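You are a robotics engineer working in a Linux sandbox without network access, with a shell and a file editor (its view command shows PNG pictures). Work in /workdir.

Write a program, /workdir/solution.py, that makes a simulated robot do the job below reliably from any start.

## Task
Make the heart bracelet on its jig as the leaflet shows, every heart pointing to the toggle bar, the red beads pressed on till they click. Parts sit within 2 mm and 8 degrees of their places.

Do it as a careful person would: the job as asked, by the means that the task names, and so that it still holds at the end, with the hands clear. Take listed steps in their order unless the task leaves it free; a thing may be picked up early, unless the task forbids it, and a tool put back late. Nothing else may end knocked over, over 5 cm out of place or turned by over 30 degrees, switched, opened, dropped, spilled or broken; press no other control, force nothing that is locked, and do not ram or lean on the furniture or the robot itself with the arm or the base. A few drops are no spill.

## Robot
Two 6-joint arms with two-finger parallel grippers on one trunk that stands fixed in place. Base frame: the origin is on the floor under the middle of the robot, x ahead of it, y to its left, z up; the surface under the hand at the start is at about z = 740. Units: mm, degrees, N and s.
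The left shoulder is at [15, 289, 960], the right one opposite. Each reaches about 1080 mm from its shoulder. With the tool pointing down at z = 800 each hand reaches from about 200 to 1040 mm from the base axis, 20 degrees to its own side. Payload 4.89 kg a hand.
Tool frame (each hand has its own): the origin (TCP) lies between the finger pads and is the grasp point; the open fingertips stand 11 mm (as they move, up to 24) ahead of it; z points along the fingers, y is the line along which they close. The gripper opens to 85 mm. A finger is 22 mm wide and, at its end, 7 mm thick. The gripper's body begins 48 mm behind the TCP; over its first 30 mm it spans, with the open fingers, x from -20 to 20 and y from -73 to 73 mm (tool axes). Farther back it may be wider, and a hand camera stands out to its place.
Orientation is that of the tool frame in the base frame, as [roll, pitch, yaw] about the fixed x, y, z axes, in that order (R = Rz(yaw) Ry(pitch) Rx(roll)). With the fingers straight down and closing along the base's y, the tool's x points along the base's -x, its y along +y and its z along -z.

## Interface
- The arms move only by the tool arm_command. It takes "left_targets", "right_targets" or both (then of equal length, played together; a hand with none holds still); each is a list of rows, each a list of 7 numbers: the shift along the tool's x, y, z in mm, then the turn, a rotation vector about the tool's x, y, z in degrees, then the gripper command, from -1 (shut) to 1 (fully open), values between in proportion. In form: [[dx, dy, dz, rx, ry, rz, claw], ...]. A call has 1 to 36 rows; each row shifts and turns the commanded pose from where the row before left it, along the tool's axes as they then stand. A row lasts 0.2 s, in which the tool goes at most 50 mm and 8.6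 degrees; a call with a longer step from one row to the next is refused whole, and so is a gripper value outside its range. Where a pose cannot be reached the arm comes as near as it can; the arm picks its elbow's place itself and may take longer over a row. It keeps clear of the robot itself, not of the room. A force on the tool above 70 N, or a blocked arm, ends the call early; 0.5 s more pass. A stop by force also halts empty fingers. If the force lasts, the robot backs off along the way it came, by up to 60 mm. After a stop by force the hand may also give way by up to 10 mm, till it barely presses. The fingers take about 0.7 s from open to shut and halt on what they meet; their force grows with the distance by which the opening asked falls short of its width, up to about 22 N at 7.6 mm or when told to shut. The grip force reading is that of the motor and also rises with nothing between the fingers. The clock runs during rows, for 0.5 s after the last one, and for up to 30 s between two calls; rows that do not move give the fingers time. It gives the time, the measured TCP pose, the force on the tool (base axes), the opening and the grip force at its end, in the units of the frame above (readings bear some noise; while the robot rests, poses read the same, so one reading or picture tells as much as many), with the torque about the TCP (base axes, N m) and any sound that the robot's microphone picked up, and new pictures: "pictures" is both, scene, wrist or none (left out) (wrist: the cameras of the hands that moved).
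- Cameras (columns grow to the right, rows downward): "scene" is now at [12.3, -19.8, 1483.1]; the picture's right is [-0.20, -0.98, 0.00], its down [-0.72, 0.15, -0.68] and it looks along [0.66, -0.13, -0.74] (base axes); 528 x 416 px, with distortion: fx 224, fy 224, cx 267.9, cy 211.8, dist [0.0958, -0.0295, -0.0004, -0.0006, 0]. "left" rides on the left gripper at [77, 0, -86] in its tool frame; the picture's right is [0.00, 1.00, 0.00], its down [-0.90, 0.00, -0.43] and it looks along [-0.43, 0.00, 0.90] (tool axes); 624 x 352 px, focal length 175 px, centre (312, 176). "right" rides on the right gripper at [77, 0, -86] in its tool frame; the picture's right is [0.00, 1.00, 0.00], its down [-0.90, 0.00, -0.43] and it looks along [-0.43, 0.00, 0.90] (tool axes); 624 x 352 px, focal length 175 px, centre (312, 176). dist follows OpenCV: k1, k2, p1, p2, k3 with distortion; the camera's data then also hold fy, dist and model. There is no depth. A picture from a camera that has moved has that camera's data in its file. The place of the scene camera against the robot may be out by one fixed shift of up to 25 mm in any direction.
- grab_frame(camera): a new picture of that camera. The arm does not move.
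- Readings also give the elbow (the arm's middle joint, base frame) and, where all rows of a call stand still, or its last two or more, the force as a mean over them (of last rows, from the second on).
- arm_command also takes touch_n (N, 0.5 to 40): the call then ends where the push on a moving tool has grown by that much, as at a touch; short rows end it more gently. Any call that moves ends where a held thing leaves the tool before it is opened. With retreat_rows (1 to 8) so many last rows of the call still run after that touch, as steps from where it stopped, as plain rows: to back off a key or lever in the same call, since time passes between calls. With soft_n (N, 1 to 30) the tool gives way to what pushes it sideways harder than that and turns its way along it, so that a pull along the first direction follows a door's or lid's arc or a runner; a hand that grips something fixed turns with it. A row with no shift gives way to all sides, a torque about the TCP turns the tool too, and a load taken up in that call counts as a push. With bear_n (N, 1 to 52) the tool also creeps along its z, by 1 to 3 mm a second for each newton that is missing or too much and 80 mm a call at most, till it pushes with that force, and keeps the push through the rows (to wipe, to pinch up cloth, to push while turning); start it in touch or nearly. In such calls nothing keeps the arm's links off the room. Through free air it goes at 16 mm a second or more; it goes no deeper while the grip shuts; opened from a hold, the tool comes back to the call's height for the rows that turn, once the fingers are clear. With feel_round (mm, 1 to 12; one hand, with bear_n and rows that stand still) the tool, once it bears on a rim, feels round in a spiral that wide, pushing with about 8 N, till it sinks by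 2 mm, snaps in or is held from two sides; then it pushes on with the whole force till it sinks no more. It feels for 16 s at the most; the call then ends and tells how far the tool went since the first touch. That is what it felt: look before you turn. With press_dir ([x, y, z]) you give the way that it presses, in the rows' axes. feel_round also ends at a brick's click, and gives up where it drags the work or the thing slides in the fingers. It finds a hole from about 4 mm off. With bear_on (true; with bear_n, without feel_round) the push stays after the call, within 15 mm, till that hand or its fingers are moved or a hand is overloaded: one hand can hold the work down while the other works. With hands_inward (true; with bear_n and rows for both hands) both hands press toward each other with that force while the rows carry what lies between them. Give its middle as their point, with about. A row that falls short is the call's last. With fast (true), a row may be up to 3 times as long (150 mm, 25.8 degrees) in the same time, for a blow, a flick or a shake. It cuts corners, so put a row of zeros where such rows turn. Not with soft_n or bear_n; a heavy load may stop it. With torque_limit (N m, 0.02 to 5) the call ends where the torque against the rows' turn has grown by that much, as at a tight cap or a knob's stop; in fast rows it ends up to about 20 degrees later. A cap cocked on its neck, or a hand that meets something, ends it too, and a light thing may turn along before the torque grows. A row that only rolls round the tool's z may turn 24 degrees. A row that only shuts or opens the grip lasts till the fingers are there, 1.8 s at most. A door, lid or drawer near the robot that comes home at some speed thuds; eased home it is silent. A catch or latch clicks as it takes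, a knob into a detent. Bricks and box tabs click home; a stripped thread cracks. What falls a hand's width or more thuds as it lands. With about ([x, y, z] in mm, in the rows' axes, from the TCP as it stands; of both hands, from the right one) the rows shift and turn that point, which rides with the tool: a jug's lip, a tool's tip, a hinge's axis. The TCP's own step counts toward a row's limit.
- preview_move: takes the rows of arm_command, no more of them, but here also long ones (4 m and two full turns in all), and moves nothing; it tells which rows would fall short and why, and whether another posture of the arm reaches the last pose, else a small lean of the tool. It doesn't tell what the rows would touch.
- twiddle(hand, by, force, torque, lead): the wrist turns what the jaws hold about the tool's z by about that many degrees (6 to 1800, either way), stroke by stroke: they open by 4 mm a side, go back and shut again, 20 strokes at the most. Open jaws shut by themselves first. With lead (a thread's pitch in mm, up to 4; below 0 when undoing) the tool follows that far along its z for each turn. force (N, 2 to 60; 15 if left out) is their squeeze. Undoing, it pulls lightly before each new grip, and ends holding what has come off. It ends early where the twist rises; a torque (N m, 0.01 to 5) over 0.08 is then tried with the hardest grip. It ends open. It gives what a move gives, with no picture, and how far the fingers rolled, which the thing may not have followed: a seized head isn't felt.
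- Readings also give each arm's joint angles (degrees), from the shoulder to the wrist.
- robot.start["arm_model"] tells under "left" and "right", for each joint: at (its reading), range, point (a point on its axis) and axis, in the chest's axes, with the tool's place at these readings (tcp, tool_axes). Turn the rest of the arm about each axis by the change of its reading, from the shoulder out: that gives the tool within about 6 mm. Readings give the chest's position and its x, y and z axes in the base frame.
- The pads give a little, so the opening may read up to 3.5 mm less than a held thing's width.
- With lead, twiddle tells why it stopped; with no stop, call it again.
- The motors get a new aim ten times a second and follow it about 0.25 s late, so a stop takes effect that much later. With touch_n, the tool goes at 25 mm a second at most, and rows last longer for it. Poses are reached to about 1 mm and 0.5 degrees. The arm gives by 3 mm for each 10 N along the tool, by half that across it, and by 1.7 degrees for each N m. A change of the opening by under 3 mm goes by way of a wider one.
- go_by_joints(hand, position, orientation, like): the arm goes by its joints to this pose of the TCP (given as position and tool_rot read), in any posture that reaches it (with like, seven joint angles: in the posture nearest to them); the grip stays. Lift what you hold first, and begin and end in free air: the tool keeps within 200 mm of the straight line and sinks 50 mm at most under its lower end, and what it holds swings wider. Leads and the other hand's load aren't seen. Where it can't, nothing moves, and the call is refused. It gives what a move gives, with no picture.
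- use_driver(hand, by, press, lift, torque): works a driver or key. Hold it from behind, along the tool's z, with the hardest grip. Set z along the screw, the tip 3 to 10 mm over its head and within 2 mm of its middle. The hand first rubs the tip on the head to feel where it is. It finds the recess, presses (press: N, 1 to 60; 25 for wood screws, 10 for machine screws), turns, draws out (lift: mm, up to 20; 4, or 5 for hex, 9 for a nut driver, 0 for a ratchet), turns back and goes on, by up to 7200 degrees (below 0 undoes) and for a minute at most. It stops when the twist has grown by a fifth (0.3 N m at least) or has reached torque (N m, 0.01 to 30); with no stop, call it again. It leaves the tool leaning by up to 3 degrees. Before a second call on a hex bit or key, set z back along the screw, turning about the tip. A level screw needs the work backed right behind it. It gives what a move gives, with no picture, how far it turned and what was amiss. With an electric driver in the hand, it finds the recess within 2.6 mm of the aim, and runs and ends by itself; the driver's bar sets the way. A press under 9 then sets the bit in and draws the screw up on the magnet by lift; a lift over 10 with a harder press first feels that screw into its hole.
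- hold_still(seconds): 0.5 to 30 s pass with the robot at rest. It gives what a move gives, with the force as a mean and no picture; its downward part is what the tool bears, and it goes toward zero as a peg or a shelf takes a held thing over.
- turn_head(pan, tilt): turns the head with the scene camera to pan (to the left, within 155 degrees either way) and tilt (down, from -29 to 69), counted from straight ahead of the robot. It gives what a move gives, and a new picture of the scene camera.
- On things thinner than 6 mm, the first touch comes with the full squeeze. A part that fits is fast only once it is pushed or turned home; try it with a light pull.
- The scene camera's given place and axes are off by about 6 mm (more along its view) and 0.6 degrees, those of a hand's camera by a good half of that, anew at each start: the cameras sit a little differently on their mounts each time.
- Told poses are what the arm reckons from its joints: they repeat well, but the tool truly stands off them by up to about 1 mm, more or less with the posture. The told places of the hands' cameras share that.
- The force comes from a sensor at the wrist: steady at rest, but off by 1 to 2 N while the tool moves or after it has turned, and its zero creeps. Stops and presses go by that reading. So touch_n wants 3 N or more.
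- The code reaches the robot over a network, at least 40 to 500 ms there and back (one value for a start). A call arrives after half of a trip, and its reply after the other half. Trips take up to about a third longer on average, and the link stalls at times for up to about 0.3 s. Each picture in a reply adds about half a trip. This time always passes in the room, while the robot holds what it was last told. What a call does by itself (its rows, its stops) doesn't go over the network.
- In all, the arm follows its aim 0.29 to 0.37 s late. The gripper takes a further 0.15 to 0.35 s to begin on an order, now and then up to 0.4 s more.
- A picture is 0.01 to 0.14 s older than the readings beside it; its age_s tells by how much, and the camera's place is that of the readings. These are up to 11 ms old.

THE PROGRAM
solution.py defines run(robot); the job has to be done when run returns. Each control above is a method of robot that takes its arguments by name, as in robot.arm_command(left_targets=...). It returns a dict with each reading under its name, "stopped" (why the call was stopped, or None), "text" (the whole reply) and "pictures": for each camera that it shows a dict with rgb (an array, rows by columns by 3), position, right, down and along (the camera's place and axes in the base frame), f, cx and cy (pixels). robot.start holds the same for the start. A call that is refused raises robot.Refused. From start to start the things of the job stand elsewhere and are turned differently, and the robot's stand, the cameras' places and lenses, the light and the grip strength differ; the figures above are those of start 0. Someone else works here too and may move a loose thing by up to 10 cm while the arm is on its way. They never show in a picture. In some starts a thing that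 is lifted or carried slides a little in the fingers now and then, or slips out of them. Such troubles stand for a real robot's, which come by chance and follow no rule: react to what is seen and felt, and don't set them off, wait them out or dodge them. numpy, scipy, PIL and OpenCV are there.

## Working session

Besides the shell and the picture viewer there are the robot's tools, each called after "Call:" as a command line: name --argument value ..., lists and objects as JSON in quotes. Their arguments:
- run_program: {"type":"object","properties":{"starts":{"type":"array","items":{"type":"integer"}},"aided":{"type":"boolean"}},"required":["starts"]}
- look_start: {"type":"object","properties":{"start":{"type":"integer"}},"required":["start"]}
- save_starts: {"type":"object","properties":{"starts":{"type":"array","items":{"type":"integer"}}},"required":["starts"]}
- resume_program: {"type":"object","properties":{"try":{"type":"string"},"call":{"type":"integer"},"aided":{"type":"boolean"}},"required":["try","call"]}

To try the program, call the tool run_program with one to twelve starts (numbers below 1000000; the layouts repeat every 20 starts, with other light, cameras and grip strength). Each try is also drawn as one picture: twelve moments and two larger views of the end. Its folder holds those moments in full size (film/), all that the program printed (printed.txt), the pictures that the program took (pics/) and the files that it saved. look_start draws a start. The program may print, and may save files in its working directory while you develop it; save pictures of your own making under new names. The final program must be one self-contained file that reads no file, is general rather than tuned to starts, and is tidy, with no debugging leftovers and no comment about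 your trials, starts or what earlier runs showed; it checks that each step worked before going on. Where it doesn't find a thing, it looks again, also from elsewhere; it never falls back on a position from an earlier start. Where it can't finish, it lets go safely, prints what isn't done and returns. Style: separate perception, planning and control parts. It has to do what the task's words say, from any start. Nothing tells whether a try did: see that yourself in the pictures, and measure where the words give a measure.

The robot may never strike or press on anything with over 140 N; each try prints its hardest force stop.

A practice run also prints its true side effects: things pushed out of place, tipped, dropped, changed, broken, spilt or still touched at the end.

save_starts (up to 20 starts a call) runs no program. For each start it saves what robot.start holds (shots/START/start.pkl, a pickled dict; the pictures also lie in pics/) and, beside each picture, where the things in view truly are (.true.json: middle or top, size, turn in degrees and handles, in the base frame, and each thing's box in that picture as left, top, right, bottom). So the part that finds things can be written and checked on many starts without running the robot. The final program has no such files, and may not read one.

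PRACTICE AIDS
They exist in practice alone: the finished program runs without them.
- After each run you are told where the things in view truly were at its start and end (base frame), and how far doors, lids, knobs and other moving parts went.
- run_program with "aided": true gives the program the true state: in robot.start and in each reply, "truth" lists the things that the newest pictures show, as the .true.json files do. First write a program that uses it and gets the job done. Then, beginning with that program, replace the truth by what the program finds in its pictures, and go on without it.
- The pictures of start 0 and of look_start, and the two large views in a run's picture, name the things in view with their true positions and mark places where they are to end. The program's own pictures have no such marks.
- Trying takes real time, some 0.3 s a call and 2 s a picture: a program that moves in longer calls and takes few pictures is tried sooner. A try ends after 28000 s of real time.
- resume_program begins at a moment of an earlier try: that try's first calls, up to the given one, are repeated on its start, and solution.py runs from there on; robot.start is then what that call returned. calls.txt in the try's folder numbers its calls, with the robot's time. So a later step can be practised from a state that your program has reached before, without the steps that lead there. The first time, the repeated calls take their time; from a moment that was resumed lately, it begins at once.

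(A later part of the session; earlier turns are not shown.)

Call:
run_program --starts '[1,3,4,6,12,16,17,18]' --aided true

```text
start 1: the program ran to its end; ended at 557 s after 289 calls; force stops 1, the hardest at 74 N; side effects: none; picture: runs/011_start1/film.png
truly, at the start (base frame, mm): gold heart link middle [665.0, 355.0, 762.0], turned -180.0 degrees; copper heart link middle [665.0, 295.0, 762.0], turned -180.0 degrees; silver heart link middle [665.0, 235.0, 762.0], turned -180.0 degrees; copper heart link middle [585.0, 325.0, 762.0], turned -180.0 degrees; gold heart link middle [585.0, 265.0, 762.0], turned -180.0 degrees; toggle bar middle [587.0, 205.0, 762.0], turned -180.0 degrees; toggle ring middle [585.0, 385.0, 762.0], turned 180.0 degrees; cap bead middle [665.0, -198.0, 766.0], turned -90.0 degrees; cap bead middle [665.0, -234.0, 766.0], turned -90.0 degrees; cap bead middle [665.0, -270.0, 766.0], turned -90.0 degrees; bracelet jig middle [640.0, 70.0, 765.0], turned -90.0 degrees; work board middle [650.0, 70.0, 750.0], turned -90.0 degrees; leaflet middle [920.0, 70.0, 873.0], turned -90.0 degrees
truly, at the end (base frame, mm): link stud middle [631.0, 236.0, 783.0], turned -87.0 degrees; link stud middle [633.0, 203.0, 785.0], turned -87.0 degrees; link stud middle [634.0, 171.0, 785.0], turned -89.0 degrees; link stud middle [632.0, 140.0, 783.0], turned -86.0 degrees; link stud middle [632.0, 108.0, 783.0], turned -99.0 degrees; link stud middle [543.0, 141.0, 753.0], turned 141.0 degrees; gold heart link middle [632.0, 220.0, 781.0], turned -88.0 degrees; copper heart link middle [634.0, 187.0, 785.0], turned -88.0 degrees; silver heart link middle [633.0, 155.0, 781.0], turned -94.0 degrees; copper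 heart link middle [632.0, 123.0, 783.0], turned -91.0 degrees; gold heart link middle [621.0, 95.0, 780.0], turned -129.0 degrees; toggle bar middle [669.0, 74.0, 764.0], turned -177.0 degrees; toggle ring middle [631.0, 244.0, 783.0], turned 95.0 degrees; cap bead middle [631.0, 236.0, 789.0], turned -87.0 degrees; cap bead middle [632.0, 204.0, 790.0], turned -87.0 degrees; cap bead middle [633.0, 151.0, 785.0], turned 179.0 degrees
9 r aim=[649.6  -10.02 820.35] pos=[649.4, -10.9, 817.2] rot=[-176.3, -0.2, -179.9] F=[-0.14  0.1   0.11] o=0.0 gf=26.1 ['stops so far: 1, the hardest at 74 N']
t=537.5 r aim=[649.6  -10.02 818.35] pos=[649.7, -10.8, 815.2] rot=[-176.3, -0.2, -179.9] F=[-0.24 -0.09  0.23] o=0.0 gf=25.8 ['stops so far: 1, the hardest at 74 N']
t=539.1 r aim=[649.6  -10.02 816.35] pos=[649.5, -10.6, 813.3] rot=[-176.3, -0.2, -179.9] F=[-0.12 -0.23 -0.02] o=0.0 gf=26.1 ['stops so far: 1, the hardest at 74 N']
t=540.6 r aim=[649.6  -10.02 814.35] pos=[649.5, -10.7, 811.1] rot=[-176.3, -0.2, -179.9] F=[ 0.05 -0.06  0.36] o=0.0 gf=26.1 ['stops so far: 1, the hardest at 74 N']
t=542.2 r aim=[649.6  -10.02 812.35] pos=[649.4, -11.7, 809.1] rot=[-176.3, -0.2, -179.9] F=[-0.06  0.15  0.22] o=0.0 gf=25.9 ['stops so far: 1, the hardest at 74 N']
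t=543.8 r aim=[649.6  -10.02 810.35] pos=[649.5, -11.8, 807.1] rot=[-176.3, -0.3, -179.9] F=[-0.12  0.24  0.25] o=0.0 gf=25.5 ['stops so far: 1, the hardest at 74 N']
t=545.4 r aim=[649.6  -10.02 808.35] pos=[649.6, -11.6, 805.0] rot=[-176.3, -0.2, -179.9] F=[-0.19  0.01  0.21] o=0.0 gf=25.6 ['stops so far: 1, the hardest at 74 N']
t=546.9 r aim=[649.6  -10.02 806.35] pos=[649.6, -11.9, 803.1] rot=[-176.3, -0.2, -179.9] F=[-0.28  0.01  0.19] o=0.0 gf=25.7 ['stops so far: 1, the hardest at 74 N']
   set cap bead d=[ -7. 161.  -3.] yaw=179.0 tilt=145 z=[776.0, 793.0]
   link stud d=[ -9. 166. 783.] yaw=-87.0 tilt=5 z=[776.0, 790.0]
   link stud d=[ -7. 133. 785.] yaw=-87.0 tilt=8 z=[778.0, 792.0]
   link stud d=[ -6. 101. 785.] yaw=-89.0 tilt=8 z=[778.0, 792.0]
   link stud d=[ -8.  70. 783.] yaw=-86.0 tilt=0 z=[776.0, 790.0]
   link stud d=[ -8.  38. 783.] yaw=-99.0 tilt=0 z=[777.0, 790.0]
   link stud d=[-97.  71. 753.] yaw=141.0 tilt=108 z=[744.0, 761.0]
   gold heart link d=[ -8. 150. 781.] yaw=-88.0 tilt=6 z=[778.0, 785.0]
   copper heart link d=[ -6. 117. 785.] yaw=-88.0 tilt=7 z=[782.0, 788.0]
   silver heart link d=[ -7.  85. 781.] yaw=-94.0 tilt=6 z=[778.0, 785.0]
   copper heart link d=[ -8.  53. 783.] yaw=-91.0 tilt=4 z=[781.0, 785.0]
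   gold heart link d=[-19.  25. 780.] yaw=-129.0 tilt=3 z=[777.0, 782.0]
   toggle bar d=[ 29.   4. 764.] yaw=-177.0 tilt=180 z=[763.0, 765.0]
   toggle ring d=[ -9. 174. 783.] yaw=95.0 tilt=5 z=[781.0, 785.0]
   cap bead d=[ -9. 166. 789.] yaw=-87.0 tilt=5 z=[783.0, 794.0]
   cap bead d=[ -8. 134. 790.] yaw=-87.0 tilt=8 z=[784.0, 796.0]
   cap bead d=[ -7.  81. 785.] yaw=179.0 tilt=145 z=[776.0, 793.0]

start 3: the program ran to its end; ended at 483 s after 305 calls; force stops 0; side effects: none; picture: runs/011_start3/film.png
truly, at the start (base frame, mm): link stud middle [635.0, -140.0, 765.0], turned -90.0 degrees; link stud middle [635.0, -176.0, 765.0], turned -90.0 degrees; link stud middle [635.0, -248.0, 765.0], turned -90.0 degrees; gold heart link middle [715.0, 305.0, 762.0], turned -180.0 degrees; copper heart link middle [715.0, 245.0, 762.0], turned -180.0 degrees; silver heart link middle [715.0, 185.0, 762.0], turned -180.0 degrees; copper heart link middle [635.0, 275.0, 762.0], turned -180.0 degrees; gold heart link middle [635.0, 215.0, 762.0], turned -180.0 degrees; toggle bar middle [637.0, 155.0, 762.0], turned -180.0 degrees; toggle ring middle [635.0, 335.0, 762.0], turned 180.0 degrees; cap bead middle [715.0, -140.0, 766.0], turned -90.0 degrees; cap bead middle [715.0, -184.0, 766.0], turned -33.0 degrees; cap bead middle [715.0, -212.0, 766.0], turned -90.0 degrees; cap bead middle [715.0, -248.0, 766.0], turned -90.0 degrees; cap bead middle [715.0, -284.0, 766.0], turned -90.0 degrees; cap bead middle [715.0, -320.0, 766.0], turned -90.0 degrees
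truly, at the end (base frame, mm): link stud middle [691.0, 100.0, 783.0], turned -87.0 degrees; link stud middle [691.0, 68.0, 783.0], turned -89.0 degrees; link stud middle [690.0, 36.0, 783.0], turned -90.0 degrees; link stud middle [690.0, 4.0, 783.0], turned -90.0 degrees; link stud middle [690.0, -28.0, 783.0], turned -75.0 degrees; link stud middle [690.0, -60.0, 783.0], turned -90.0 degrees; gold heart link middle [687.0, 85.0, 780.0], turned -103.0 degrees; copper heart link middle [715.0, 245.0, 762.0], turned -180.0 degrees; silver heart link middle [691.0, 21.0, 780.0], turned -90.0 degrees; gold heart link middle [661.0, 35.0, 764.0], turned -120.0 degrees; cap bead middle [691.0, 100.0, 788.0], turned -88.0 degrees; cap bead middle [691.0, 68.0, 788.0], turned -30.0 degrees; cap bead middle [690.0, 36.0, 788.0], turned -90.0 degrees; cap bead middle [690.0, 4.0, 788.0], turned -90.0 degrees; cap bead middle [690.0, -28.0, 788.0], turned -90.0 degrees; cap bead middle [690.0, -60.0, 788.0], turned -89.0 degrees
 tilt=0 z=[783.0, 793.0]
   fine 5 (0.5 0.1) (0.2 0.4) (0.2 0.1) (0.2 0.2) (0.1 0.2)
t=464.7 r aim=[691.5  -59.83 807.82] pos=[691.6, -59.5, 810.6] rot=[179.9, 0.3, 179.8] F=[ 0.  -0.2  0.4] o=11.6 gf=25.8 ['heard: snap', 'stopped in row 8 (right hand): the force on the tool changed by as much as was asked; the ']
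   err [0.1  0.38 0.8 ]
t=466.1 r aim=[691.5  -59.83 808.6 ] pos=[691.8, -59.4, 810.1] rot=[179.9, 0.3, 179.8] F=[-0.75 -0.03  2.83] o=11.6 gf=26.2 
t=467.4 r aim=[691.5  -59.83 806.6 ] pos=[692.0, -59.2, 810.0] rot=[179.9, 0.4, 179.8] F=[-1.45 -0.38  6.37] o=11.6 gf=25.8 
t=468.7 r aim=[691.5  -59.83 804.6 ] pos=[692.2, -59.0, 809.8] rot=[179.9, 0.4, 179.8] F=[-2.56 -0.73 10.52] o=11.6 gf=25.9 
t=470.0 r aim=[691.5  -59.83 802.6 ] pos=[692.1, -58.9, 809.9] rot=[179.9, 0.5, 179.8] F=[-2.08 -1.18 14.4 ] o=11.6 gf=26.2 
t=471.3 r aim=[691.5  -59.83 800.6 ] pos=[692.3, -59.2, 809.6] rot=[179.8, 0.6, 179.8] F=[-2.34 -0.13 17.59] o=11.6 gf=26.0 
t=472.6 r aim=[691.5  -59.83 798.6 ] pos=[692.8, -59.3, 808.0] rot=[179.7, 0.6, 179.8] F=[-2.22 -0.68 18.66] o=11.6 gf=25.7 
t=474.0 r aim=[691.5  -59.83 796.6 ] pos=[693.0, -59.1, 806.0] rot=[179.8, 0.6, 179.8] F=[-2.23 -1.46 18.23] o=11.6 gf=25.7 
t=475.3 r aim=[691.5  -59.83 794.6 ] pos=[692.5, -59.4, 805.7] rot=[179.9, 0.6, 179.8] F=[-2.08 -0.36 21.36] o=11.6 gf=26.0 
   set cap bead d=[ 0. 32.  0.] yaw=-90.0 tilt=0 z=[783.0, 793.0]
   link stud d=[  1.  80. 783.] yaw=-87.0 tilt=0 z=[777.0, 790.0]
   link stud d=[  1.  48. 783.] yaw=-89.0 tilt=0 z=[777.0, 790.0]
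   link stud d=[  0.  16. 783.] yaw=-90.0 tilt=0 z=[777.0, 790.0]
   link stud d=[  0. -16. 783.] yaw=-90.0 tilt=0 z=[777.0, 790.0]
   link stud d=[  0. -48. 783.] yaw=-75.0 tilt=0 z=[777.0, 790.0]
   link stud d=[  0. -80. 783.] yaw=-90.0 tilt=0 z=[777.0, 790.0]
   gold heart link d=[ -3.  65. 780.] yaw=-103.0 tilt=0 z=[779.0, 781.0]
   copper heart link d=[ 25. 225. 762.] yaw=-180.0 tilt=0 z=[761.0, 763.0]
   silver heart link d=[  1.   1. 780.] yaw=-90.0 tilt=0 z=[779.0, 781.0]
   copper heart link d=[-55. 255. 762.] yaw=180.0 tilt=0 z=[761.0, 763.0]
   gold heart link d=[-29.  15. 764.] yaw=-120.0 tilt=0 z=[763.0, 765.0]
   toggle bar d=[-43. 154. 750.] yaw=123.0 tilt=180 z=[749.0, 751.0]
   cap bead d=[  1.  80. 788.] yaw=-88.0 tilt=0 z=[783.0, 793.0]
   cap bead d=[  1.  48. 788.] yaw=-30.0 tilt=0 z=[783.0, 793.0]
   cap bead d=[  0.  16. 788.] yaw=-90.0 tilt=0 z=[783.0, 793.0]
   cap bead d=[  0. -16. 788.] yaw=-90.0 tilt=0 z=[783.0, 793.0]

start 4: the program crashed; ended at 388 s after 246 calls; force stops 0; side effects: none; picture: runs/011_start4/film.png
truly, at the start (base frame, mm): gold heart link middle [665.0, 205.0, 762.0], turned -180.0 degrees; copper heart link middle [665.0, 145.0, 762.0], turned -180.0 degrees; silver heart link middle [665.0, 85.0, 762.0], turned -180.0 degrees; copper heart link middle [585.0, 175.0, 762.0], turned -180.0 degrees; gold heart link middle [585.0, 115.0, 762.0], turned -180.0 degrees; toggle bar middle [587.0, 55.0, 762.0], turned -180.0 degrees; toggle ring middle [585.0, 235.0, 762.0], turned 180.0 degrees; cap bead middle [665.0, -240.0, 766.0], turned -90.0 degrees; cap bead middle [665.0, -276.0, 766.0], turned -90.0 degrees; cap bead middle [665.0, -312.0, 766.0], turned -90.0 degrees; cap bead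 middle [665.0, -348.0, 766.0], turned -90.0 degrees; cap bead middle [665.0, -384.0, 766.0], turned -90.0 degrees; cap bead middle [665.0, -420.0, 766.0], turned -90.0 degrees; bracelet jig middle [640.0, -80.0, 765.0], turned -90.0 degrees; work board middle [650.0, -80.0, 750.0], turned -90.0 degrees
truly, at the end (base frame, mm): copper heart link middle [665.0, 145.0, 762.0], turned -180.0 degrees; silver heart link middle [665.0, 85.0, 762.0], turned -180.0 degrees; copper heart link middle [585.0, 175.0, 762.0], turned -180.0 degrees; gold heart link middle [585.0, 115.0, 762.0], turned -180.0 degrees; toggle bar middle [587.0, 55.0, 762.0], turned -180.0 degrees; toggle ring middle [585.0, 235.0, 762.0], turned 180.0 degrees; bracelet jig middle [640.0, -80.0, 765.0], turned -90.0 degrees; work board middle [650.0, -80.0, 750.0], turned -90.0 degrees; leaflet middle [918.0, -43.0, 873.0], turned -89.0 degrees
.5 -51.8) (18.5 -51.9)
t=325.5 l aim=[644.97 -51.44 850.3 ] pos=[658.6, -90.6, 827.4] rot=[179.3, -0.1, -35.1] F=[ 0.   1.  -0.6] o=0.0 gf=19.0 
   err [ 18.28 -52.12 -22.4 ]
   set copper heart link d=[ 25.  257.  -20.2] yaw=-180.0 tilt=0 z=[761.0, 763.0]
ring toggle ring d=[0. 0. 0.] yaw=180.0 tilt=0 z=[761.0, 763.0]
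t=334.7 l aim=[600.54 153.64 798.56] pos=[658.6, -90.6, 829.8] rot=[179.3, -0.1, -35.1] F=[-0.63  0.6   0.15] o=0.0 gf=18.2 
t=337.4 l aim=[640.32 -64.24 860.8 ] pos=[667.0, -90.4, 831.4] rot=[179.3, -0.1, -35.1] F=[ 0.1  0.7 -0.7] o=0.0 gf=18.5 
   held toggle ring d=[-81.68 325.44 -64.3 ] yaw=180.0 tilt=0 z=[761.0, 763.0]
   fine 9 (26.7 -26.2) (35.7 -24.9) (45.9 -20.4) (56.6 -14.5) (67.8 -5.1) (79.1 8.7) (88.4 25.4) (96.1 47.7) (100.0 73.7)
t=351.5 l aim=[665.34 -45.8  850.5 ] pos=[740.3, 9.6, 845.1] rot=[179.3, -0.1, -35.0] F=[0.1 0.6 0.6] o=0.0 gf=18.8 
   err [99.98 73.84 -4.9 ]
   set toggle ring d=[-55.  226.  -20.2] yaw=180.0 tilt=0 z=[761.0, 763.0]
bar toggle bar d=[0. 0. 0.] yaw=-180.0 tilt=0 z=[761.0, 763.0]
t=361.0 l aim=[635.72  33.52 795.14] pos=[811.6, -31.1, 816.5] rot=[178.9, -0.1, -26.6] F=[0.37 0.46 0.37] o=0.0 gf=19.1 
t=364.0 l aim=[640.32  57.42 847.5 ] pos=[799.3, -51.0, 822.2] rot=[178.8, 0.0, -27.8] F=[-0.1  0.6  0.3] o=0.0 gf=18.2 
   held toggle bar d=[-211.98  106.04  -55.1 ] yaw=-180.0 tilt=0 z=[761.0, 763.0]
   fine 9 (159.0 -108.4) (139.8 -116.8) (111.5 -126.5) (83.7 -130.3) (45.4 -129.0) (35.9 -126.5) (35.9 -126.5) (35.9 -126.5) (35.9 -126.5)
t=377.0 l aim=[649.26  25.83 837.2 ] pos=[676.3, -69.2, 814.1] rot=[177.3, -0.3, -32.3] F=[-0.2  0.1 -0.3] o=0.0 gf=18.4 
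   err [  35.98 -126.62  -22.6 ]
   set toggle bar d=[-53.  221.9 -20.2] yaw=-180.0 tilt=0 z=[761.0, 763.0]
bead0 none
Traceback (most recent call last):
  File "solution.py", line 120, in run
    try: job(robot)
         ~~~^^^^^^^
  File "solution.py", line 160, in job
    tag=f'bead{k}';S=source(R,'bead',J+[25,-160-36*k,766],oR,tag,22)+[3,0,0];P=J+oR+[3,80-32*k,0]
                     ~~~~~~^^^^^^^^^^^^^^^^^^^^^^^^^^^^^^^^^^^^^^^^^
  File "solution.py", line 132, in source
    print(tag,fmt(t,X));return np.array(t['centre'])*[1,1,0]+o
                                        ~^^^^^^^^^^
TypeError: 'NoneType' object is not subscriptable

start 6: the program ran to its end; ended at 536 s after 294 calls; force stops 1, the hardest at 70 N; side effects: none; picture: runs/011_start6/film.png
truly, at the start (base frame, mm): link stud middle [585.0, -276.0, 765.0], turned -90.0 degrees; link stud middle [585.0, -312.0, 765.0], turned -90.0 degrees; link stud middle [585.0, -348.0, 765.0], turned -90.0 degrees; link stud middle [585.0, -384.0, 765.0], turned -90.0 degrees; link stud middle [585.0, -420.0, 765.0], turned -90.0 degrees; gold heart link middle [665.0, 205.0, 762.0], turned -180.0 degrees; copper heart link middle [665.0, 145.0, 762.0], turned -180.0 degrees; silver heart link middle [665.0, 85.0, 762.0], turned -180.0 degrees; copper heart link middle [585.0, 175.0, 762.0], turned -180.0 degrees; gold heart link middle [585.0, 115.0, 762.0], turned -180.0 degrees; toggle bar middle [587.0, 55.0, 762.0], turned -180.0 degrees; toggle ring middle [585.0, 235.0, 762.0], turned 180.0 degrees; cap bead middle [665.0, -240.0, 766.0], turned -90.0 degrees; cap bead middle [665.0, -276.0, 766.0], turned -90.0 degrees; cap bead middle [665.0, -312.0, 766.0], turned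 -90.0 degrees; cap bead middle [665.0, -348.0, 766.0], turned -90.0 degrees
truly, at the end (base frame, mm): link stud middle [638.0, 29.0, 783.0], turned -90.0 degrees; link stud middle [637.0, -3.0, 783.0], turned -87.0 degrees; link stud middle [620.0, -31.0, 767.0], turned -62.0 degrees; link stud middle [624.0, -59.0, 769.0], turned -91.0 degrees; link stud middle [637.0, -98.0, 783.0], turned -80.0 degrees; link stud middle [637.0, -130.0, 783.0], turned -101.0 degrees; gold heart link middle [638.0, 13.0, 780.0], turned -91.0 degrees; copper heart link middle [623.0, -8.0, 778.0], turned -162.0 degrees; silver heart link middle [614.0, -47.0, 766.0], turned -52.0 degrees; copper heart link middle [598.0, -69.0, 764.0], turned 179.0 degrees; gold heart link middle [637.0, -114.0, 780.0], turned -90.0 degrees; toggle bar middle [637.0, -137.0, 782.0], turned -85.0 degrees; toggle ring middle [638.0, 38.0, 782.0], turned 90.0 degrees; cap bead middle [638.0, 29.0, 788.0], turned -89.0 degrees; cap bead middle [642.0, 17.0, 786.0], turned 97.0 degrees; cap bead middle [566.0, -8.0, 754.0], turned 115.0 degrees
] pos=[645.0, -160.0, 825.2] rot=[-178.8, -0.1, -180.0] F=[ 0.38 -0.17  0.36] o=0.0 gf=23.0 ['stops so far: 1, the hardest at 70 N']
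t=517.6 r aim=[ 644.59 -159.86  818.57] pos=[645.1, -159.9, 823.1] rot=[-178.8, -0.1, -180.0] F=[ 0.18 -0.15  0.61] o=0.0 gf=23.4 ['stops so far: 1, the hardest at 70 N']
t=519.1 r aim=[ 644.59 -159.86  816.57] pos=[645.0, -160.0, 821.0] rot=[-178.8, -0.1, -180.0] F=[ 0.36 -0.12  0.38] o=0.0 gf=23.4 ['stops so far: 1, the hardest at 70 N']
t=520.6 r aim=[ 644.59 -159.86  814.57] pos=[645.2, -159.9, 819.1] rot=[-178.8, -0.1, -180.0] F=[ 0.2  -0.3   0.34] o=0.0 gf=22.8 ['stops so far: 1, the hardest at 70 N']
t=522.0 r aim=[ 644.59 -159.86  812.57] pos=[644.9, -160.8, 817.2] rot=[-178.8, -0.1, -180.0] F=[-0.13 -0.34  0.11] o=0.0 gf=22.9 ['stops so far: 1, the hardest at 70 N']
t=523.5 r aim=[ 644.59 -159.86  810.57] pos=[645.0, -160.9, 814.9] rot=[-178.8, -0.1, -180.0] F=[ 0.06 -0.37  0.2 ] o=0.0 gf=23.4 ['stops so far: 1, the hardest at 70 N']
t=525.0 r aim=[ 644.59 -159.86  808.57] pos=[645.0, -160.8, 813.0] rot=[-178.8, -0.1, -180.0] F=[-0.01 -0.12  0.51] o=0.0 gf=23.6 ['stops so far: 1, the hardest at 70 N']
t=526.5 r aim=[ 644.59 -159.86  806.57] pos=[645.0, -160.8, 811.0] rot=[-178.8, -0.1, -180.0] F=[-0.01 -0.06  0.16] o=0.0 gf=23.2 ['stops so far: 1, the hardest at 70 N']
   set cap bead d=[-74. 152. -34.] yaw=115.0 tilt=0 z=[749.0, 759.0]
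   link stud d=[ -2. 109. 783.] yaw=-90.0 tilt=0 z=[777.0, 790.0]
   link stud d=[ -3.  77. 783.] yaw=-87.0 tilt=0 z=[777.0, 790.0]
   link stud d=[-20.  49. 767.] yaw=-62.0 tilt=119 z=[758.0, 776.0]
   link stud d=[-16.  21. 769.] yaw=-91.0 tilt=151 z=[760.0, 778.0]
   link stud d=[ -3. -18. 783.] yaw=-80.0 tilt=0 z=[777.0, 790.0]
   link stud d=[ -3. -50. 783.] yaw=-101.0 tilt=0 z=[777.0, 790.0]
   gold heart link d=[ -2.  93. 780.] yaw=-91.0 tilt=0 z=[779.0, 781.0]
   copper heart link d=[-17.  72. 778.] yaw=-162.0 tilt=22 z=[769.0, 788.0]
   silver heart link d=[-26.  33. 766.] yaw=-52.0 tilt=174 z=[762.0, 770.0]
   copper heart link d=[-42.  11. 764.] yaw=179.0 tilt=7 z=[760.0, 767.0]
   gold heart link d=[ -3. -34. 780.] yaw=-90.0 tilt=0 z=[779.0, 781.0]
   toggle bar d=[ -3. -57. 782.] yaw=-85.0 tilt=0 z=[781.0, 783.0]
   toggle ring d=[ -2. 118. 782.] yaw=90.0 tilt=0 z=[781.0, 783.0]
   cap bead d=[ -2. 109. 788.] yaw=-89.0 tilt=0 z=[783.0, 793.0]
   cap bead d=[  2.  97. 786.] yaw=97.0 tilt=180 z=[781.0, 791.0]
   cap bead d=[-74.  72. 754.] yaw=115.0 tilt=0 z=[749.0, 759.0]

start 12: the program crashed; ended at 309 s after 246 calls; force stops 0; side effects: hb board is still touched; picture: runs/011_start12/film.png
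truly, at the start (base frame, mm): gold heart link middle [715.0, 255.0, 762.0], turned -180.0 degrees; copper heart link middle [715.0, 195.0, 762.0], turned -180.0 degrees; silver heart link middle [715.0, 135.0, 762.0], turned -180.0 degrees; copper heart link middle [635.0, 225.0, 762.0], turned -180.0 degrees; gold heart link middle [635.0, 165.0, 762.0], turned -180.0 degrees; toggle bar middle [637.0, 105.0, 762.0], turned -180.0 degrees; toggle ring middle [635.0, 285.0, 762.0], turned -180.0 degrees; bracelet jig middle [690.0, -30.0, 765.0], turned -90.0 degrees; work board middle [700.0, -30.0, 750.0], turned -90.0 degrees
truly, at the end (base frame, mm): gold heart link middle [715.0, 255.0, 762.0], turned -180.0 degrees; copper heart link middle [635.0, 225.0, 762.0], turned -180.0 degrees; gold heart link middle [635.0, 165.0, 762.0], turned -180.0 degrees; toggle bar middle [637.0, 105.0, 762.0], turned -180.0 degrees; toggle ring middle [635.0, 285.0, 762.0], turned -180.0 degrees; bracelet jig middle [690.0, -30.0, 765.0], turned -90.0 degrees; work board middle [700.0, -30.0, 750.0], turned -90.0 degrees; leaflet middle [970.0, -30.0, 873.0], turned -90.0 degrees
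truly, parts that move: door turns from 0 (shut) to 100 (open) degrees: 0 at the start, 0 to 0 on the way, 0 at the end
28.9)
t=257.7 l aim=[ 641.13 -171.9   842.5 ] pos=[495.6, 74.8, 854.8] rot=[179.8, 0.0, -154.2] F=[-0.1  0.1  0.3] o=0.0 gf=29.7 
   err [-194.    328.94   12.8 ]
   set copper heart link d=[ 25.  257.  -20.2] yaw=-180.0 tilt=0 z=[761.0, 763.0]
ring toggle ring d=[0. 0. 0.] yaw=-180.0 tilt=0 z=[761.0, 763.0]
t=264.9 l aim=[593.68 246.25 791.83] pos=[483.2, 127.6, 817.5] rot=[179.9, 0.0, -154.1] F=[ 0.06 -0.51  0.03] o=0.0 gf=29.9 
t=267.1 l aim=[689.6  211.17 848.5 ] pos=[458.1, 195.4, 832.2] rot=[180.0, 0.0, -154.1] F=[ 0.  -0.2  0.3] o=0.0 gf=29.9 
   held toggle ring d=[176.5   90.36 -69.9 ] yaw=-180.0 tilt=0 z=[761.0, 763.0]
   fine 9 (-231.5 -15.8) (-259.7 34.3) (-280.0 96.5) (-288.6 170.3) (-281.3 253.7) (-255.1 344.8) (-204.9 439.8) (-127.2 533.5) (-21.1 618.6)
t=280.0 l aim=[684.32 365.81 838.2 ] pos=[668.3, 830.6, 833.9] rot=[179.9, 0.0, -154.1] F=[0.2 0.6 0. ] o=0.0 gf=29.7 
   err [-21.3  619.43  -3.8 ]
   set toggle ring d=[-55.  226.  -20.2] yaw=-180.0 tilt=0 z=[761.0, 763.0]
bar toggle bar d=[0. 0. 0.] yaw=-180.0 tilt=0 z=[761.0, 763.0]
t=288.1 l aim=[681.93 303.22 794.2 ] pos=[848.6, 895.6, 826.8] rot=[-179.7, 0.1, -88.2] F=[1.59 1.11 0.41] o=0.0 gf=30.0 
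t=291.0 l aim=[689.6   95.86 857.8 ] pos=[816.3, 693.1, 827.8] rot=[-179.5, 0.3, -88.3] F=[2.  0.5 0.5] o=0.0 gf=29.6 
   held toggle bar d=[-179.7  -587.34  -65.5 ] yaw=-180.0 tilt=0 z=[761.0, 763.0]
   fine 9 (126.7 597.2) (99.9 447.7) (78.5 335.2) (67.1 273.0) (67.1 273.1) (67.1 273.1) (67.1 273.1) (67.1 273.1) (67.1 273.1)
t=301.2 l aim=[706.38 164.12 847.5 ] pos=[756.6, 369.2, 835.6] rot=[-179.6, 0.2, -88.2] F=[ 0.2  0.5 -0.7] o=0.0 gf=29.5 
   err [ 67.   273.34 -11.4 ]
   set toggle bar d=[-53.  221.9 -20.2] yaw=-180.0 tilt=0 z=[761.0, 763.0]
bead0 none
Traceback (most recent call last):
  File "solution.py", line 120, in run
    try: job(robot)
         ~~~^^^^^^^
  File "solution.py", line 160, in job
    tag=f'bead{k}';S=source(R,'bead',J+[25,-160-36*k,766],oR,tag,22)+[3,0,0];P=J+oR+[3,80-32*k,0]
                     ~~~~~~^^^^^^^^^^^^^^^^^^^^^^^^^^^^^^^^^^^^^^^^^
  File "solution.py", line 132, in source
    print(tag,fmt(t,X));return np.array(t['centre'])*[1,1,0]+o
                                        ~^^^^^^^^^^
TypeError: 'NoneType' object is not subscriptable

start 16: the program ran to its end; ended at 510 s after 328 calls; force stops 0; side effects: none; picture: runs/011_start16/film.png
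truly, at the start (base frame, mm): gold heart link middle [715.0, 255.0, 762.0], turned -180.0 degrees; copper heart link middle [715.0, 195.0, 762.0], turned -180.0 degrees; silver heart link middle [715.0, 135.0, 762.0], turned -180.0 degrees; copper heart link middle [635.0, 225.0, 762.0], turned -180.0 degrees; gold heart link middle [635.0, 165.0, 762.0], turned -180.0 degrees; toggle bar middle [637.0, 105.0, 762.0], turned -180.0 degrees; toggle ring middle [635.0, 285.0, 762.0], turned -180.0 degrees; cap bead middle [715.0, -262.0, 766.0], turned -90.0 degrees; cap bead middle [715.0, -298.0, 766.0], turned -90.0 degrees; cap bead middle [715.0, -334.0, 766.0], turned -90.0 degrees; cap bead middle [715.0, -370.0, 766.0], turned -90.0 degrees; bracelet jig middle [690.0, -30.0, 765.0], turned -90.0 degrees; work board middle [700.0, -30.0, 750.0], turned -90.0 degrees
truly, at the end (base frame, mm): link stud middle [690.0, 50.0, 783.0], turned -90.0 degrees; link stud middle [651.0, -158.0, 755.0], turned -106.0 degrees; link stud middle [651.0, -197.0, 755.0], turned -90.0 degrees; link stud middle [690.0, -46.0, 783.0], turned -90.0 degrees; link stud middle [690.0, -78.0, 783.0], turned -90.0 degrees; link stud middle [690.0, -110.0, 783.0], turned -90.0 degrees; gold heart link middle [691.0, 34.0, 780.0], turned -90.0 degrees; copper heart link middle [691.0, 2.0, 782.0], turned -90.0 degrees; silver heart link middle [690.0, -30.0, 780.0], turned -90.0 degrees; copper heart link middle [690.0, -62.0, 782.0], turned -91.0 degrees; gold heart link middle [690.0, -94.0, 780.0], turned -90.0 degrees; toggle bar middle [690.0, -117.0, 782.0], turned -90.0 degrees; toggle ring middle [690.0, 59.0, 782.0], turned 90.0 degrees; cap bead middle [690.0, 50.0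, 788.0], turned -90.0 degrees; cap bead middle [716.0, -226.0, 766.0], turned -90.0 degrees; cap bead middle [717.0, -265.0, 766.0], turned -88.0 degrees
=[761.0, 771.0]
   fine 9 (25.5 -151.7) (1.2 -5.1) (0.9 -4.3) (0.3 -3.3) (0.6 -2.7) (0.4 -1.6) (0.9 -1.8) (0.5 -1.0) (0.2 -0.7)
t=491.4 r aim=[ 693.42 -109.68  813.94] pos=[693.4, -110.4, 817.9] rot=[-179.2, -0.4, 180.0] F=[-0.5 -0.1  0.6] o=0.0 gf=25.1 
   err [ 0.   -0.87  2.  ]
t=492.7 r aim=[ 693.42 -109.68  811.94] pos=[693.2, -110.6, 816.0] rot=[-179.2, -0.3, 180.0] F=[-0.2  -0.21  0.45] o=0.0 gf=25.6 
t=494.1 r aim=[ 693.42 -109.68  809.94] pos=[693.5, -110.6, 813.9] rot=[-179.2, -0.3, 180.0] F=[ 0.04 -0.34  0.37] o=0.0 gf=25.0 
t=495.4 r aim=[ 693.42 -109.68  807.94] pos=[693.5, -110.6, 812.6] rot=[-179.2, -0.3, 180.0] F=[-0.16 -0.63  2.01] o=0.0 gf=24.8 
t=496.7 r aim=[ 693.42 -109.68  805.94] pos=[693.5, -110.5, 812.4] rot=[-179.2, -0.3, 180.0] F=[-0.85 -0.75  4.75] o=0.0 gf=25.2 
t=498.1 r aim=[ 693.42 -109.68  803.94] pos=[693.5, -110.5, 812.3] rot=[-179.2, -0.3, 180.0] F=[-1.85 -1.19  9.05] o=0.0 gf=24.8 
t=499.4 r aim=[ 693.42 -109.68  801.94] pos=[693.6, -110.5, 812.2] rot=[-179.2, -0.3, 180.0] F=[-2.46 -1.61 13.15] o=0.0 gf=25.0 
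t=500.7 r aim=[ 693.42 -109.68  799.94] pos=[693.8, -110.5, 812.2] rot=[-179.2, -0.3, -179.9] F=[-3.71 -2.16 17.81] o=0.0 gf=25.4 
t=502.1 r aim=[ 693.42 -109.68  797.94] pos=[693.6, -110.5, 812.1] rot=[-179.2, -0.2, -179.9] F=[-4.32 -2.14 21.44] o=0.0 gf=20.8 
   set cap bead d=[  26. -116.  -22.] yaw=-90.0 tilt=0 z=[761.0, 771.0]
   link stud d=[  0.  80. 783.] yaw=-90.0 tilt=0 z=[777.0, 790.0]
   link stud d=[ -39. -128.  755.] yaw=-106.0 tilt=0 z=[749.0, 762.0]
   link stud d=[ -39. -167.  755.] yaw=-90.0 tilt=0 z=[749.0, 762.0]
   link stud d=[  0. -16. 783.] yaw=-90.0 tilt=0 z=[777.0, 790.0]
   link stud d=[  0. -48. 783.] yaw=-90.0 tilt=0 z=[777.0, 790.0]
   link stud d=[  0. -80. 783.] yaw=-90.0 tilt=0 z=[777.0, 790.0]
   gold heart link d=[  1.  64. 780.] yaw=-90.0 tilt=0 z=[779.0, 781.0]
   copper heart link d=[  1.  32. 782.] yaw=-90.0 tilt=0 z=[781.0, 783.0]
   silver heart link d=[  0.   0. 780.] yaw=-90.0 tilt=0 z=[779.0, 781.0]
   copper heart link d=[  0. -32. 782.] yaw=-91.0 tilt=0 z=[781.0, 783.0]
   gold heart link d=[  0. -64. 780.] yaw=-90.0 tilt=0 z=[779.0, 781.0]
   toggle bar d=[  0. -87. 782.] yaw=-90.0 tilt=0 z=[781.0, 783.0]
   toggle ring d=[  0.  89. 782.] yaw=90.0 tilt=0 z=[781.0, 783.0]
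   cap bead d=[  0.  80. 788.] yaw=-90.0 tilt=0 z=[783.0, 793.0]
   cap bead d=[  26. -196.  766.] yaw=-90.0 tilt=0 z=[761.0, 771.0]
   cap bead d=[  27. -235.  766.] yaw=-88.0 tilt=0 z=[761.0, 771.0]

start 17: the program ran to its end; ended at 480 s after 324 calls; force stops 2, the hardest at 72 N; side effects: none; picture: runs/011_start17/film.png
truly, at the start (base frame, mm): gold heart link middle [715.0, 255.0, 762.0], turned -180.0 degrees; copper heart link middle [715.0, 195.0, 762.0], turned -180.0 degrees; silver heart link middle [715.0, 135.0, 762.0], turned -180.0 degrees; copper heart link middle [635.0, 225.0, 762.0], turned -180.0 degrees; gold heart link middle [635.0, 165.0, 762.0], turned -180.0 degrees; toggle bar middle [637.0, 105.0, 762.0], turned -180.0 degrees; toggle ring middle [635.0, 285.0, 762.0], turned -180.0 degrees; bracelet jig middle [690.0, -30.0, 765.0], turned -90.0 degrees; work board middle [700.0, -30.0, 750.0], turned -90.0 degrees
truly, at the end (base frame, mm): link stud middle [687.0, 91.0, 783.0], turned -91.0 degrees; link stud middle [687.0, 59.0, 783.0], turned -62.0 degrees; link stud middle [688.0, 27.0, 783.0], turned -78.0 degrees; link stud middle [687.0, -4.0, 783.0], turned -103.0 degrees; link stud middle [680.0, -37.0, 783.0], turned -98.0 degrees; link stud middle [687.0, -69.0, 783.0], turned -56.0 degrees; gold heart link middle [688.0, 76.0, 780.0], turned -90.0 degrees; copper heart link middle [687.0, 44.0, 782.0], turned -90.0 degrees; silver heart link middle [687.0, 12.0, 780.0], turned -91.0 degrees; copper heart link middle [660.0, -17.0, 764.0], turned -91.0 degrees; gold heart link middle [674.0, -49.0, 775.0], turned -119.0 degrees; toggle bar middle [650.0, -79.0, 764.0], turned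 4.0 degrees; toggle ring middle [687.0, 100.0, 782.0], turned 89.0 degrees; cap bead middle [687.0, 91.0, 788.0], turned -66.0 degrees; cap bead middle [687.0, 59.0, 788.0], turned -87.0 degrees; cap bead middle [688.0, 27.0, 790.0], turned -85.0 degrees
=[ 696.67 -110.58  823.79] pos=[697.0, -112.2, 827.7] rot=[-174.4, 0.5, -179.0] F=[0.43 0.36 0.21] o=0.0 gf=34.5 ['stops so far: 2, the hardest at 72 N']
t=464.4 r aim=[ 696.67 -110.58  821.79] pos=[697.2, -112.3, 825.7] rot=[-174.4, 0.5, -179.0] F=[ 0.55  0.38 -0.37] o=0.0 gf=34.4 ['stops so far: 2, the hardest at 72 N']
t=465.6 r aim=[ 696.67 -110.58  819.79] pos=[697.1, -113.3, 823.9] rot=[-174.4, 0.5, -179.0] F=[0.39 0.58 0.21] o=0.0 gf=34.6 ['stops so far: 2, the hardest at 72 N']
t=466.9 r aim=[ 696.67 -110.58  817.79] pos=[696.8, -113.2, 821.9] rot=[-174.4, 0.5, -179.0] F=[-0.05  0.88  0.62] o=0.0 gf=34.8 ['stops so far: 2, the hardest at 72 N']
t=468.1 r aim=[ 696.67 -110.58  815.79] pos=[697.0, -113.3, 819.8] rot=[-174.4, 0.5, -179.0] F=[ 0.19  1.27 -0.2 ] o=0.0 gf=34.5 ['stops so far: 2, the hardest at 72 N']
t=469.3 r aim=[ 696.67 -110.58  813.79] pos=[696.9, -113.3, 817.9] rot=[-174.4, 0.5, -179.0] F=[ 0.41  1.04 -0.44] o=0.0 gf=34.8 ['stops so far: 2, the hardest at 72 N']
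t=470.5 r aim=[ 696.67 -110.58  811.79] pos=[696.9, -113.4, 815.9] rot=[-174.4, 0.5, -179.0] F=[ 0.34  0.49 -0.32] o=0.0 gf=35.3 ['stops so far: 2, the hardest at 72 N']
t=471.8 r aim=[ 696.67 -110.58  809.79] pos=[696.9, -114.2, 814.2] rot=[-174.4, 0.5, -179.0] F=[0.28 0.49 0.2 ] o=0.0 gf=34.5 ['stops so far: 2, the hardest at 72 N']
   set cap bead d=[ -2. 137.   2.] yaw=-85.0 tilt=0 z=[785.0, 795.0]
   link stud d=[ -3. 121. 783.] yaw=-91.0 tilt=0 z=[777.0, 790.0]
   link stud d=[ -3.  89. 783.] yaw=-62.0 tilt=0 z=[777.0, 790.0]
   link stud d=[ -2.  57. 783.] yaw=-78.0 tilt=0 z=[777.0, 790.0]
   link stud d=[ -3.  26. 783.] yaw=-103.0 tilt=0 z=[777.0, 790.0]
   link stud d=[-10.  -7. 783.] yaw=-98.0 tilt=73 z=[776.0, 790.0]
   link stud d=[ -3. -39. 783.] yaw=-56.0 tilt=0 z=[777.0, 790.0]
   gold heart link d=[ -2. 106. 780.] yaw=-90.0 tilt=0 z=[779.0, 781.0]
   copper heart link d=[ -3.  74. 782.] yaw=-90.0 tilt=0 z=[781.0, 783.0]
   silver heart link d=[ -3.  42. 780.] yaw=-91.0 tilt=0 z=[779.0, 781.0]
   copper heart link d=[-30.  13. 764.] yaw=-91.0 tilt=0 z=[763.0, 765.0]
   gold heart link d=[-16. -19. 775.] yaw=-119.0 tilt=51 z=[755.0, 794.0]
   toggle bar d=[-40. -49. 764.] yaw=4.0 tilt=0 z=[763.0, 765.0]
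   toggle ring d=[ -3. 130. 782.] yaw=89.0 tilt=0 z=[781.0, 783.0]
   cap bead d=[ -3. 121. 788.] yaw=-66.0 tilt=0 z=[783.0, 793.0]
   cap bead d=[ -3.  89. 788.] yaw=-87.0 tilt=0 z=[783.0, 793.0]
   cap bead d=[ -2.  57. 790.] yaw=-85.0 tilt=0 z=[785.0, 795.0]

start 18: the program ran to its end; ended at 587 s after 300 calls; force stops 2, the hardest at 78 N; side effects: none; picture: runs/011_start18/film.png
truly, at the start (base frame, mm): gold heart link middle [715.0, 255.0, 762.0], turned -180.0 degrees; copper heart link middle [715.0, 195.0, 762.0], turned -180.0 degrees; silver heart link middle [715.0, 135.0, 762.0], turned -180.0 degrees; copper heart link middle [635.0, 225.0, 762.0], turned -180.0 degrees; gold heart link middle [635.0, 165.0, 762.0], turned -180.0 degrees; toggle bar middle [637.0, 105.0, 762.0], turned -180.0 degrees; toggle ring middle [635.0, 285.0, 762.0], turned 180.0 degrees; cap bead middle [715.0, -190.0, 766.0], turned -90.0 degrees; cap bead middle [715.0, -226.0, 766.0], turned -90.0 degrees; cap bead middle [715.0, -262.0, 766.0], turned -90.0 degrees; cap bead middle [715.0, -298.0, 766.0], turned -90.0 degrees; cap bead middle [715.0, -334.0, 766.0], turned -90.0 degrees; cap bead middle [715.0, -370.0, 766.0], turned -90.0 degrees; bracelet jig middle [690.0, -30.0, 765.0], turned -90.0 degrees; work board middle [700.0, -30.0, 750.0], turned -90.0 degrees; leaflet middle [970.0, -30.0, 873.0], turned -90.0 degrees
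truly, at the end (base frame, mm): link stud middle [684.0, 78.0, 783.0], turned -92.0 degrees; link stud middle [684.0, 46.0, 783.0], turned -64.0 degrees; link stud middle [683.0, 14.0, 783.0], turned -81.0 degrees; link stud middle [683.0, -18.0, 783.0], turned -103.0 degrees; link stud middle [683.0, -50.0, 783.0], turned -83.0 degrees; link stud middle [683.0, -82.0, 783.0], turned -80.0 degrees; gold heart link middle [684.0, 62.0, 780.0], turned -91.0 degrees; copper heart link middle [683.0, 31.0, 782.0], turned -91.0 degrees; silver heart link middle [683.0, -1.0, 780.0], turned -90.0 degrees; copper heart link middle [683.0, -34.0, 782.0], turned -90.0 degrees; gold heart link middle [683.0, -66.0, 780.0], turned -91.0 degrees; toggle bar middle [709.0, -94.0, 764.0], turned -73.0 degrees; toggle ring middle [679.0, 86.0, 782.0], turned 56.0 degrees; cap bead middle [684.0, 78.0, 788.0], turned -92.0 degrees; cap bead middle [684.0, 46.0, 788.0], turned -90.0 degrees; cap bead middle [683.0, 14.0, 790.0], turned -54.0 degrees
00.15 -109.49  818.79] pos=[699.9, -110.5, 822.7] rot=[-172.6, 0.6, -179.7] F=[-0.14  0.09  0.08] o=0.0 gf=32.5 ['stops so far: 2, the hardest at 78 N']
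t=567.0 r aim=[ 700.15 -109.49  816.79] pos=[699.6, -111.2, 820.8] rot=[-172.6, 0.6, -179.7] F=[-0.25  0.08  0.22] o=0.0 gf=32.9 ['stops so far: 2, the hardest at 78 N']
t=568.6 r aim=[ 700.15 -109.49  814.79] pos=[699.6, -111.4, 819.0] rot=[-172.6, 0.6, -179.7] F=[-0.09  0.27  0.21] o=0.0 gf=32.0 ['stops so far: 2, the hardest at 78 N']
t=570.2 r aim=[ 700.15 -109.49  812.79] pos=[700.8, -111.5, 816.9] rot=[-172.6, 0.6, -179.7] F=[-0.33  0.19  0.19] o=0.0 gf=32.5 ['stops so far: 2, the hardest at 78 N']
t=571.8 r aim=[ 700.15 -109.49  810.79] pos=[700.7, -111.5, 815.1] rot=[-172.6, 0.6, -179.7] F=[-0.4   0.26  0.24] o=0.0 gf=32.5 ['stops so far: 2, the hardest at 78 N']
t=573.6 r aim=[ 700.15 -109.49  808.79] pos=[700.4, -112.4, 812.9] rot=[-172.6, 0.6, -179.7] F=[0.2  0.04 0.16] o=0.0 gf=32.6 ['stops so far: 2, the hardest at 78 N']
t=575.2 r aim=[ 700.15 -109.49  806.79] pos=[700.6, -112.6, 810.9] rot=[-172.6, 0.6, -179.7] F=[0.29 0.27 0.3 ] o=0.0 gf=32.1 ['stops so far: 2, the hardest at 78 N']
t=576.8 r aim=[ 700.15 -109.49  804.79] pos=[700.7, -112.6, 808.6] rot=[-172.6, 0.6, -179.7] F=[-0.29  0.05  0.16] o=0.0 gf=33.1 ['stops so far: 2, the hardest at 78 N']
   set cap bead d=[ -7. 124.   2.] yaw=-54.0 tilt=0 z=[785.0, 795.0]
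   link stud d=[ -6. 108. 783.] yaw=-92.0 tilt=0 z=[777.0, 790.0]
   link stud d=[ -6.  76. 783.] yaw=-64.0 tilt=0 z=[777.0, 790.0]
   link stud d=[ -7.  44. 783.] yaw=-81.0 tilt=0 z=[777.0, 790.0]
   link stud d=[ -7.  12. 783.] yaw=-103.0 tilt=0 z=[777.0, 790.0]
   link stud d=[ -7. -20. 783.] yaw=-83.0 tilt=0 z=[777.0, 790.0]
   link stud d=[ -7. -52. 783.] yaw=-80.0 tilt=0 z=[777.0, 790.0]
   gold heart link d=[ -6.  92. 780.] yaw=-91.0 tilt=0 z=[779.0, 781.0]
   copper heart link d=[ -7.  61. 782.] yaw=-91.0 tilt=0 z=[781.0, 783.0]
   silver heart link d=[ -7.  29. 780.] yaw=-90.0 tilt=0 z=[779.0, 781.0]
   copper heart link d=[ -7.  -4. 782.] yaw=-90.0 tilt=0 z=[781.0, 783.0]
   gold heart link d=[ -7. -36. 780.] yaw=-91.0 tilt=0 z=[779.0, 781.0]
   toggle bar d=[ 19. -64. 764.] yaw=-73.0 tilt=180 z=[763.0, 765.0]
   toggle ring d=[-11. 116. 782.] yaw=56.0 tilt=0 z=[781.0, 783.0]
   cap bead d=[ -6. 108. 788.] yaw=-92.0 tilt=0 z=[783.0, 793.0]
   cap bead d=[ -6.  76. 788.] yaw=-90.0 tilt=0 z=[783.0, 793.0]
   cap bead d=[ -7.  44. 790.] yaw=-54.0 tilt=0 z=[785.0, 795.0]
```

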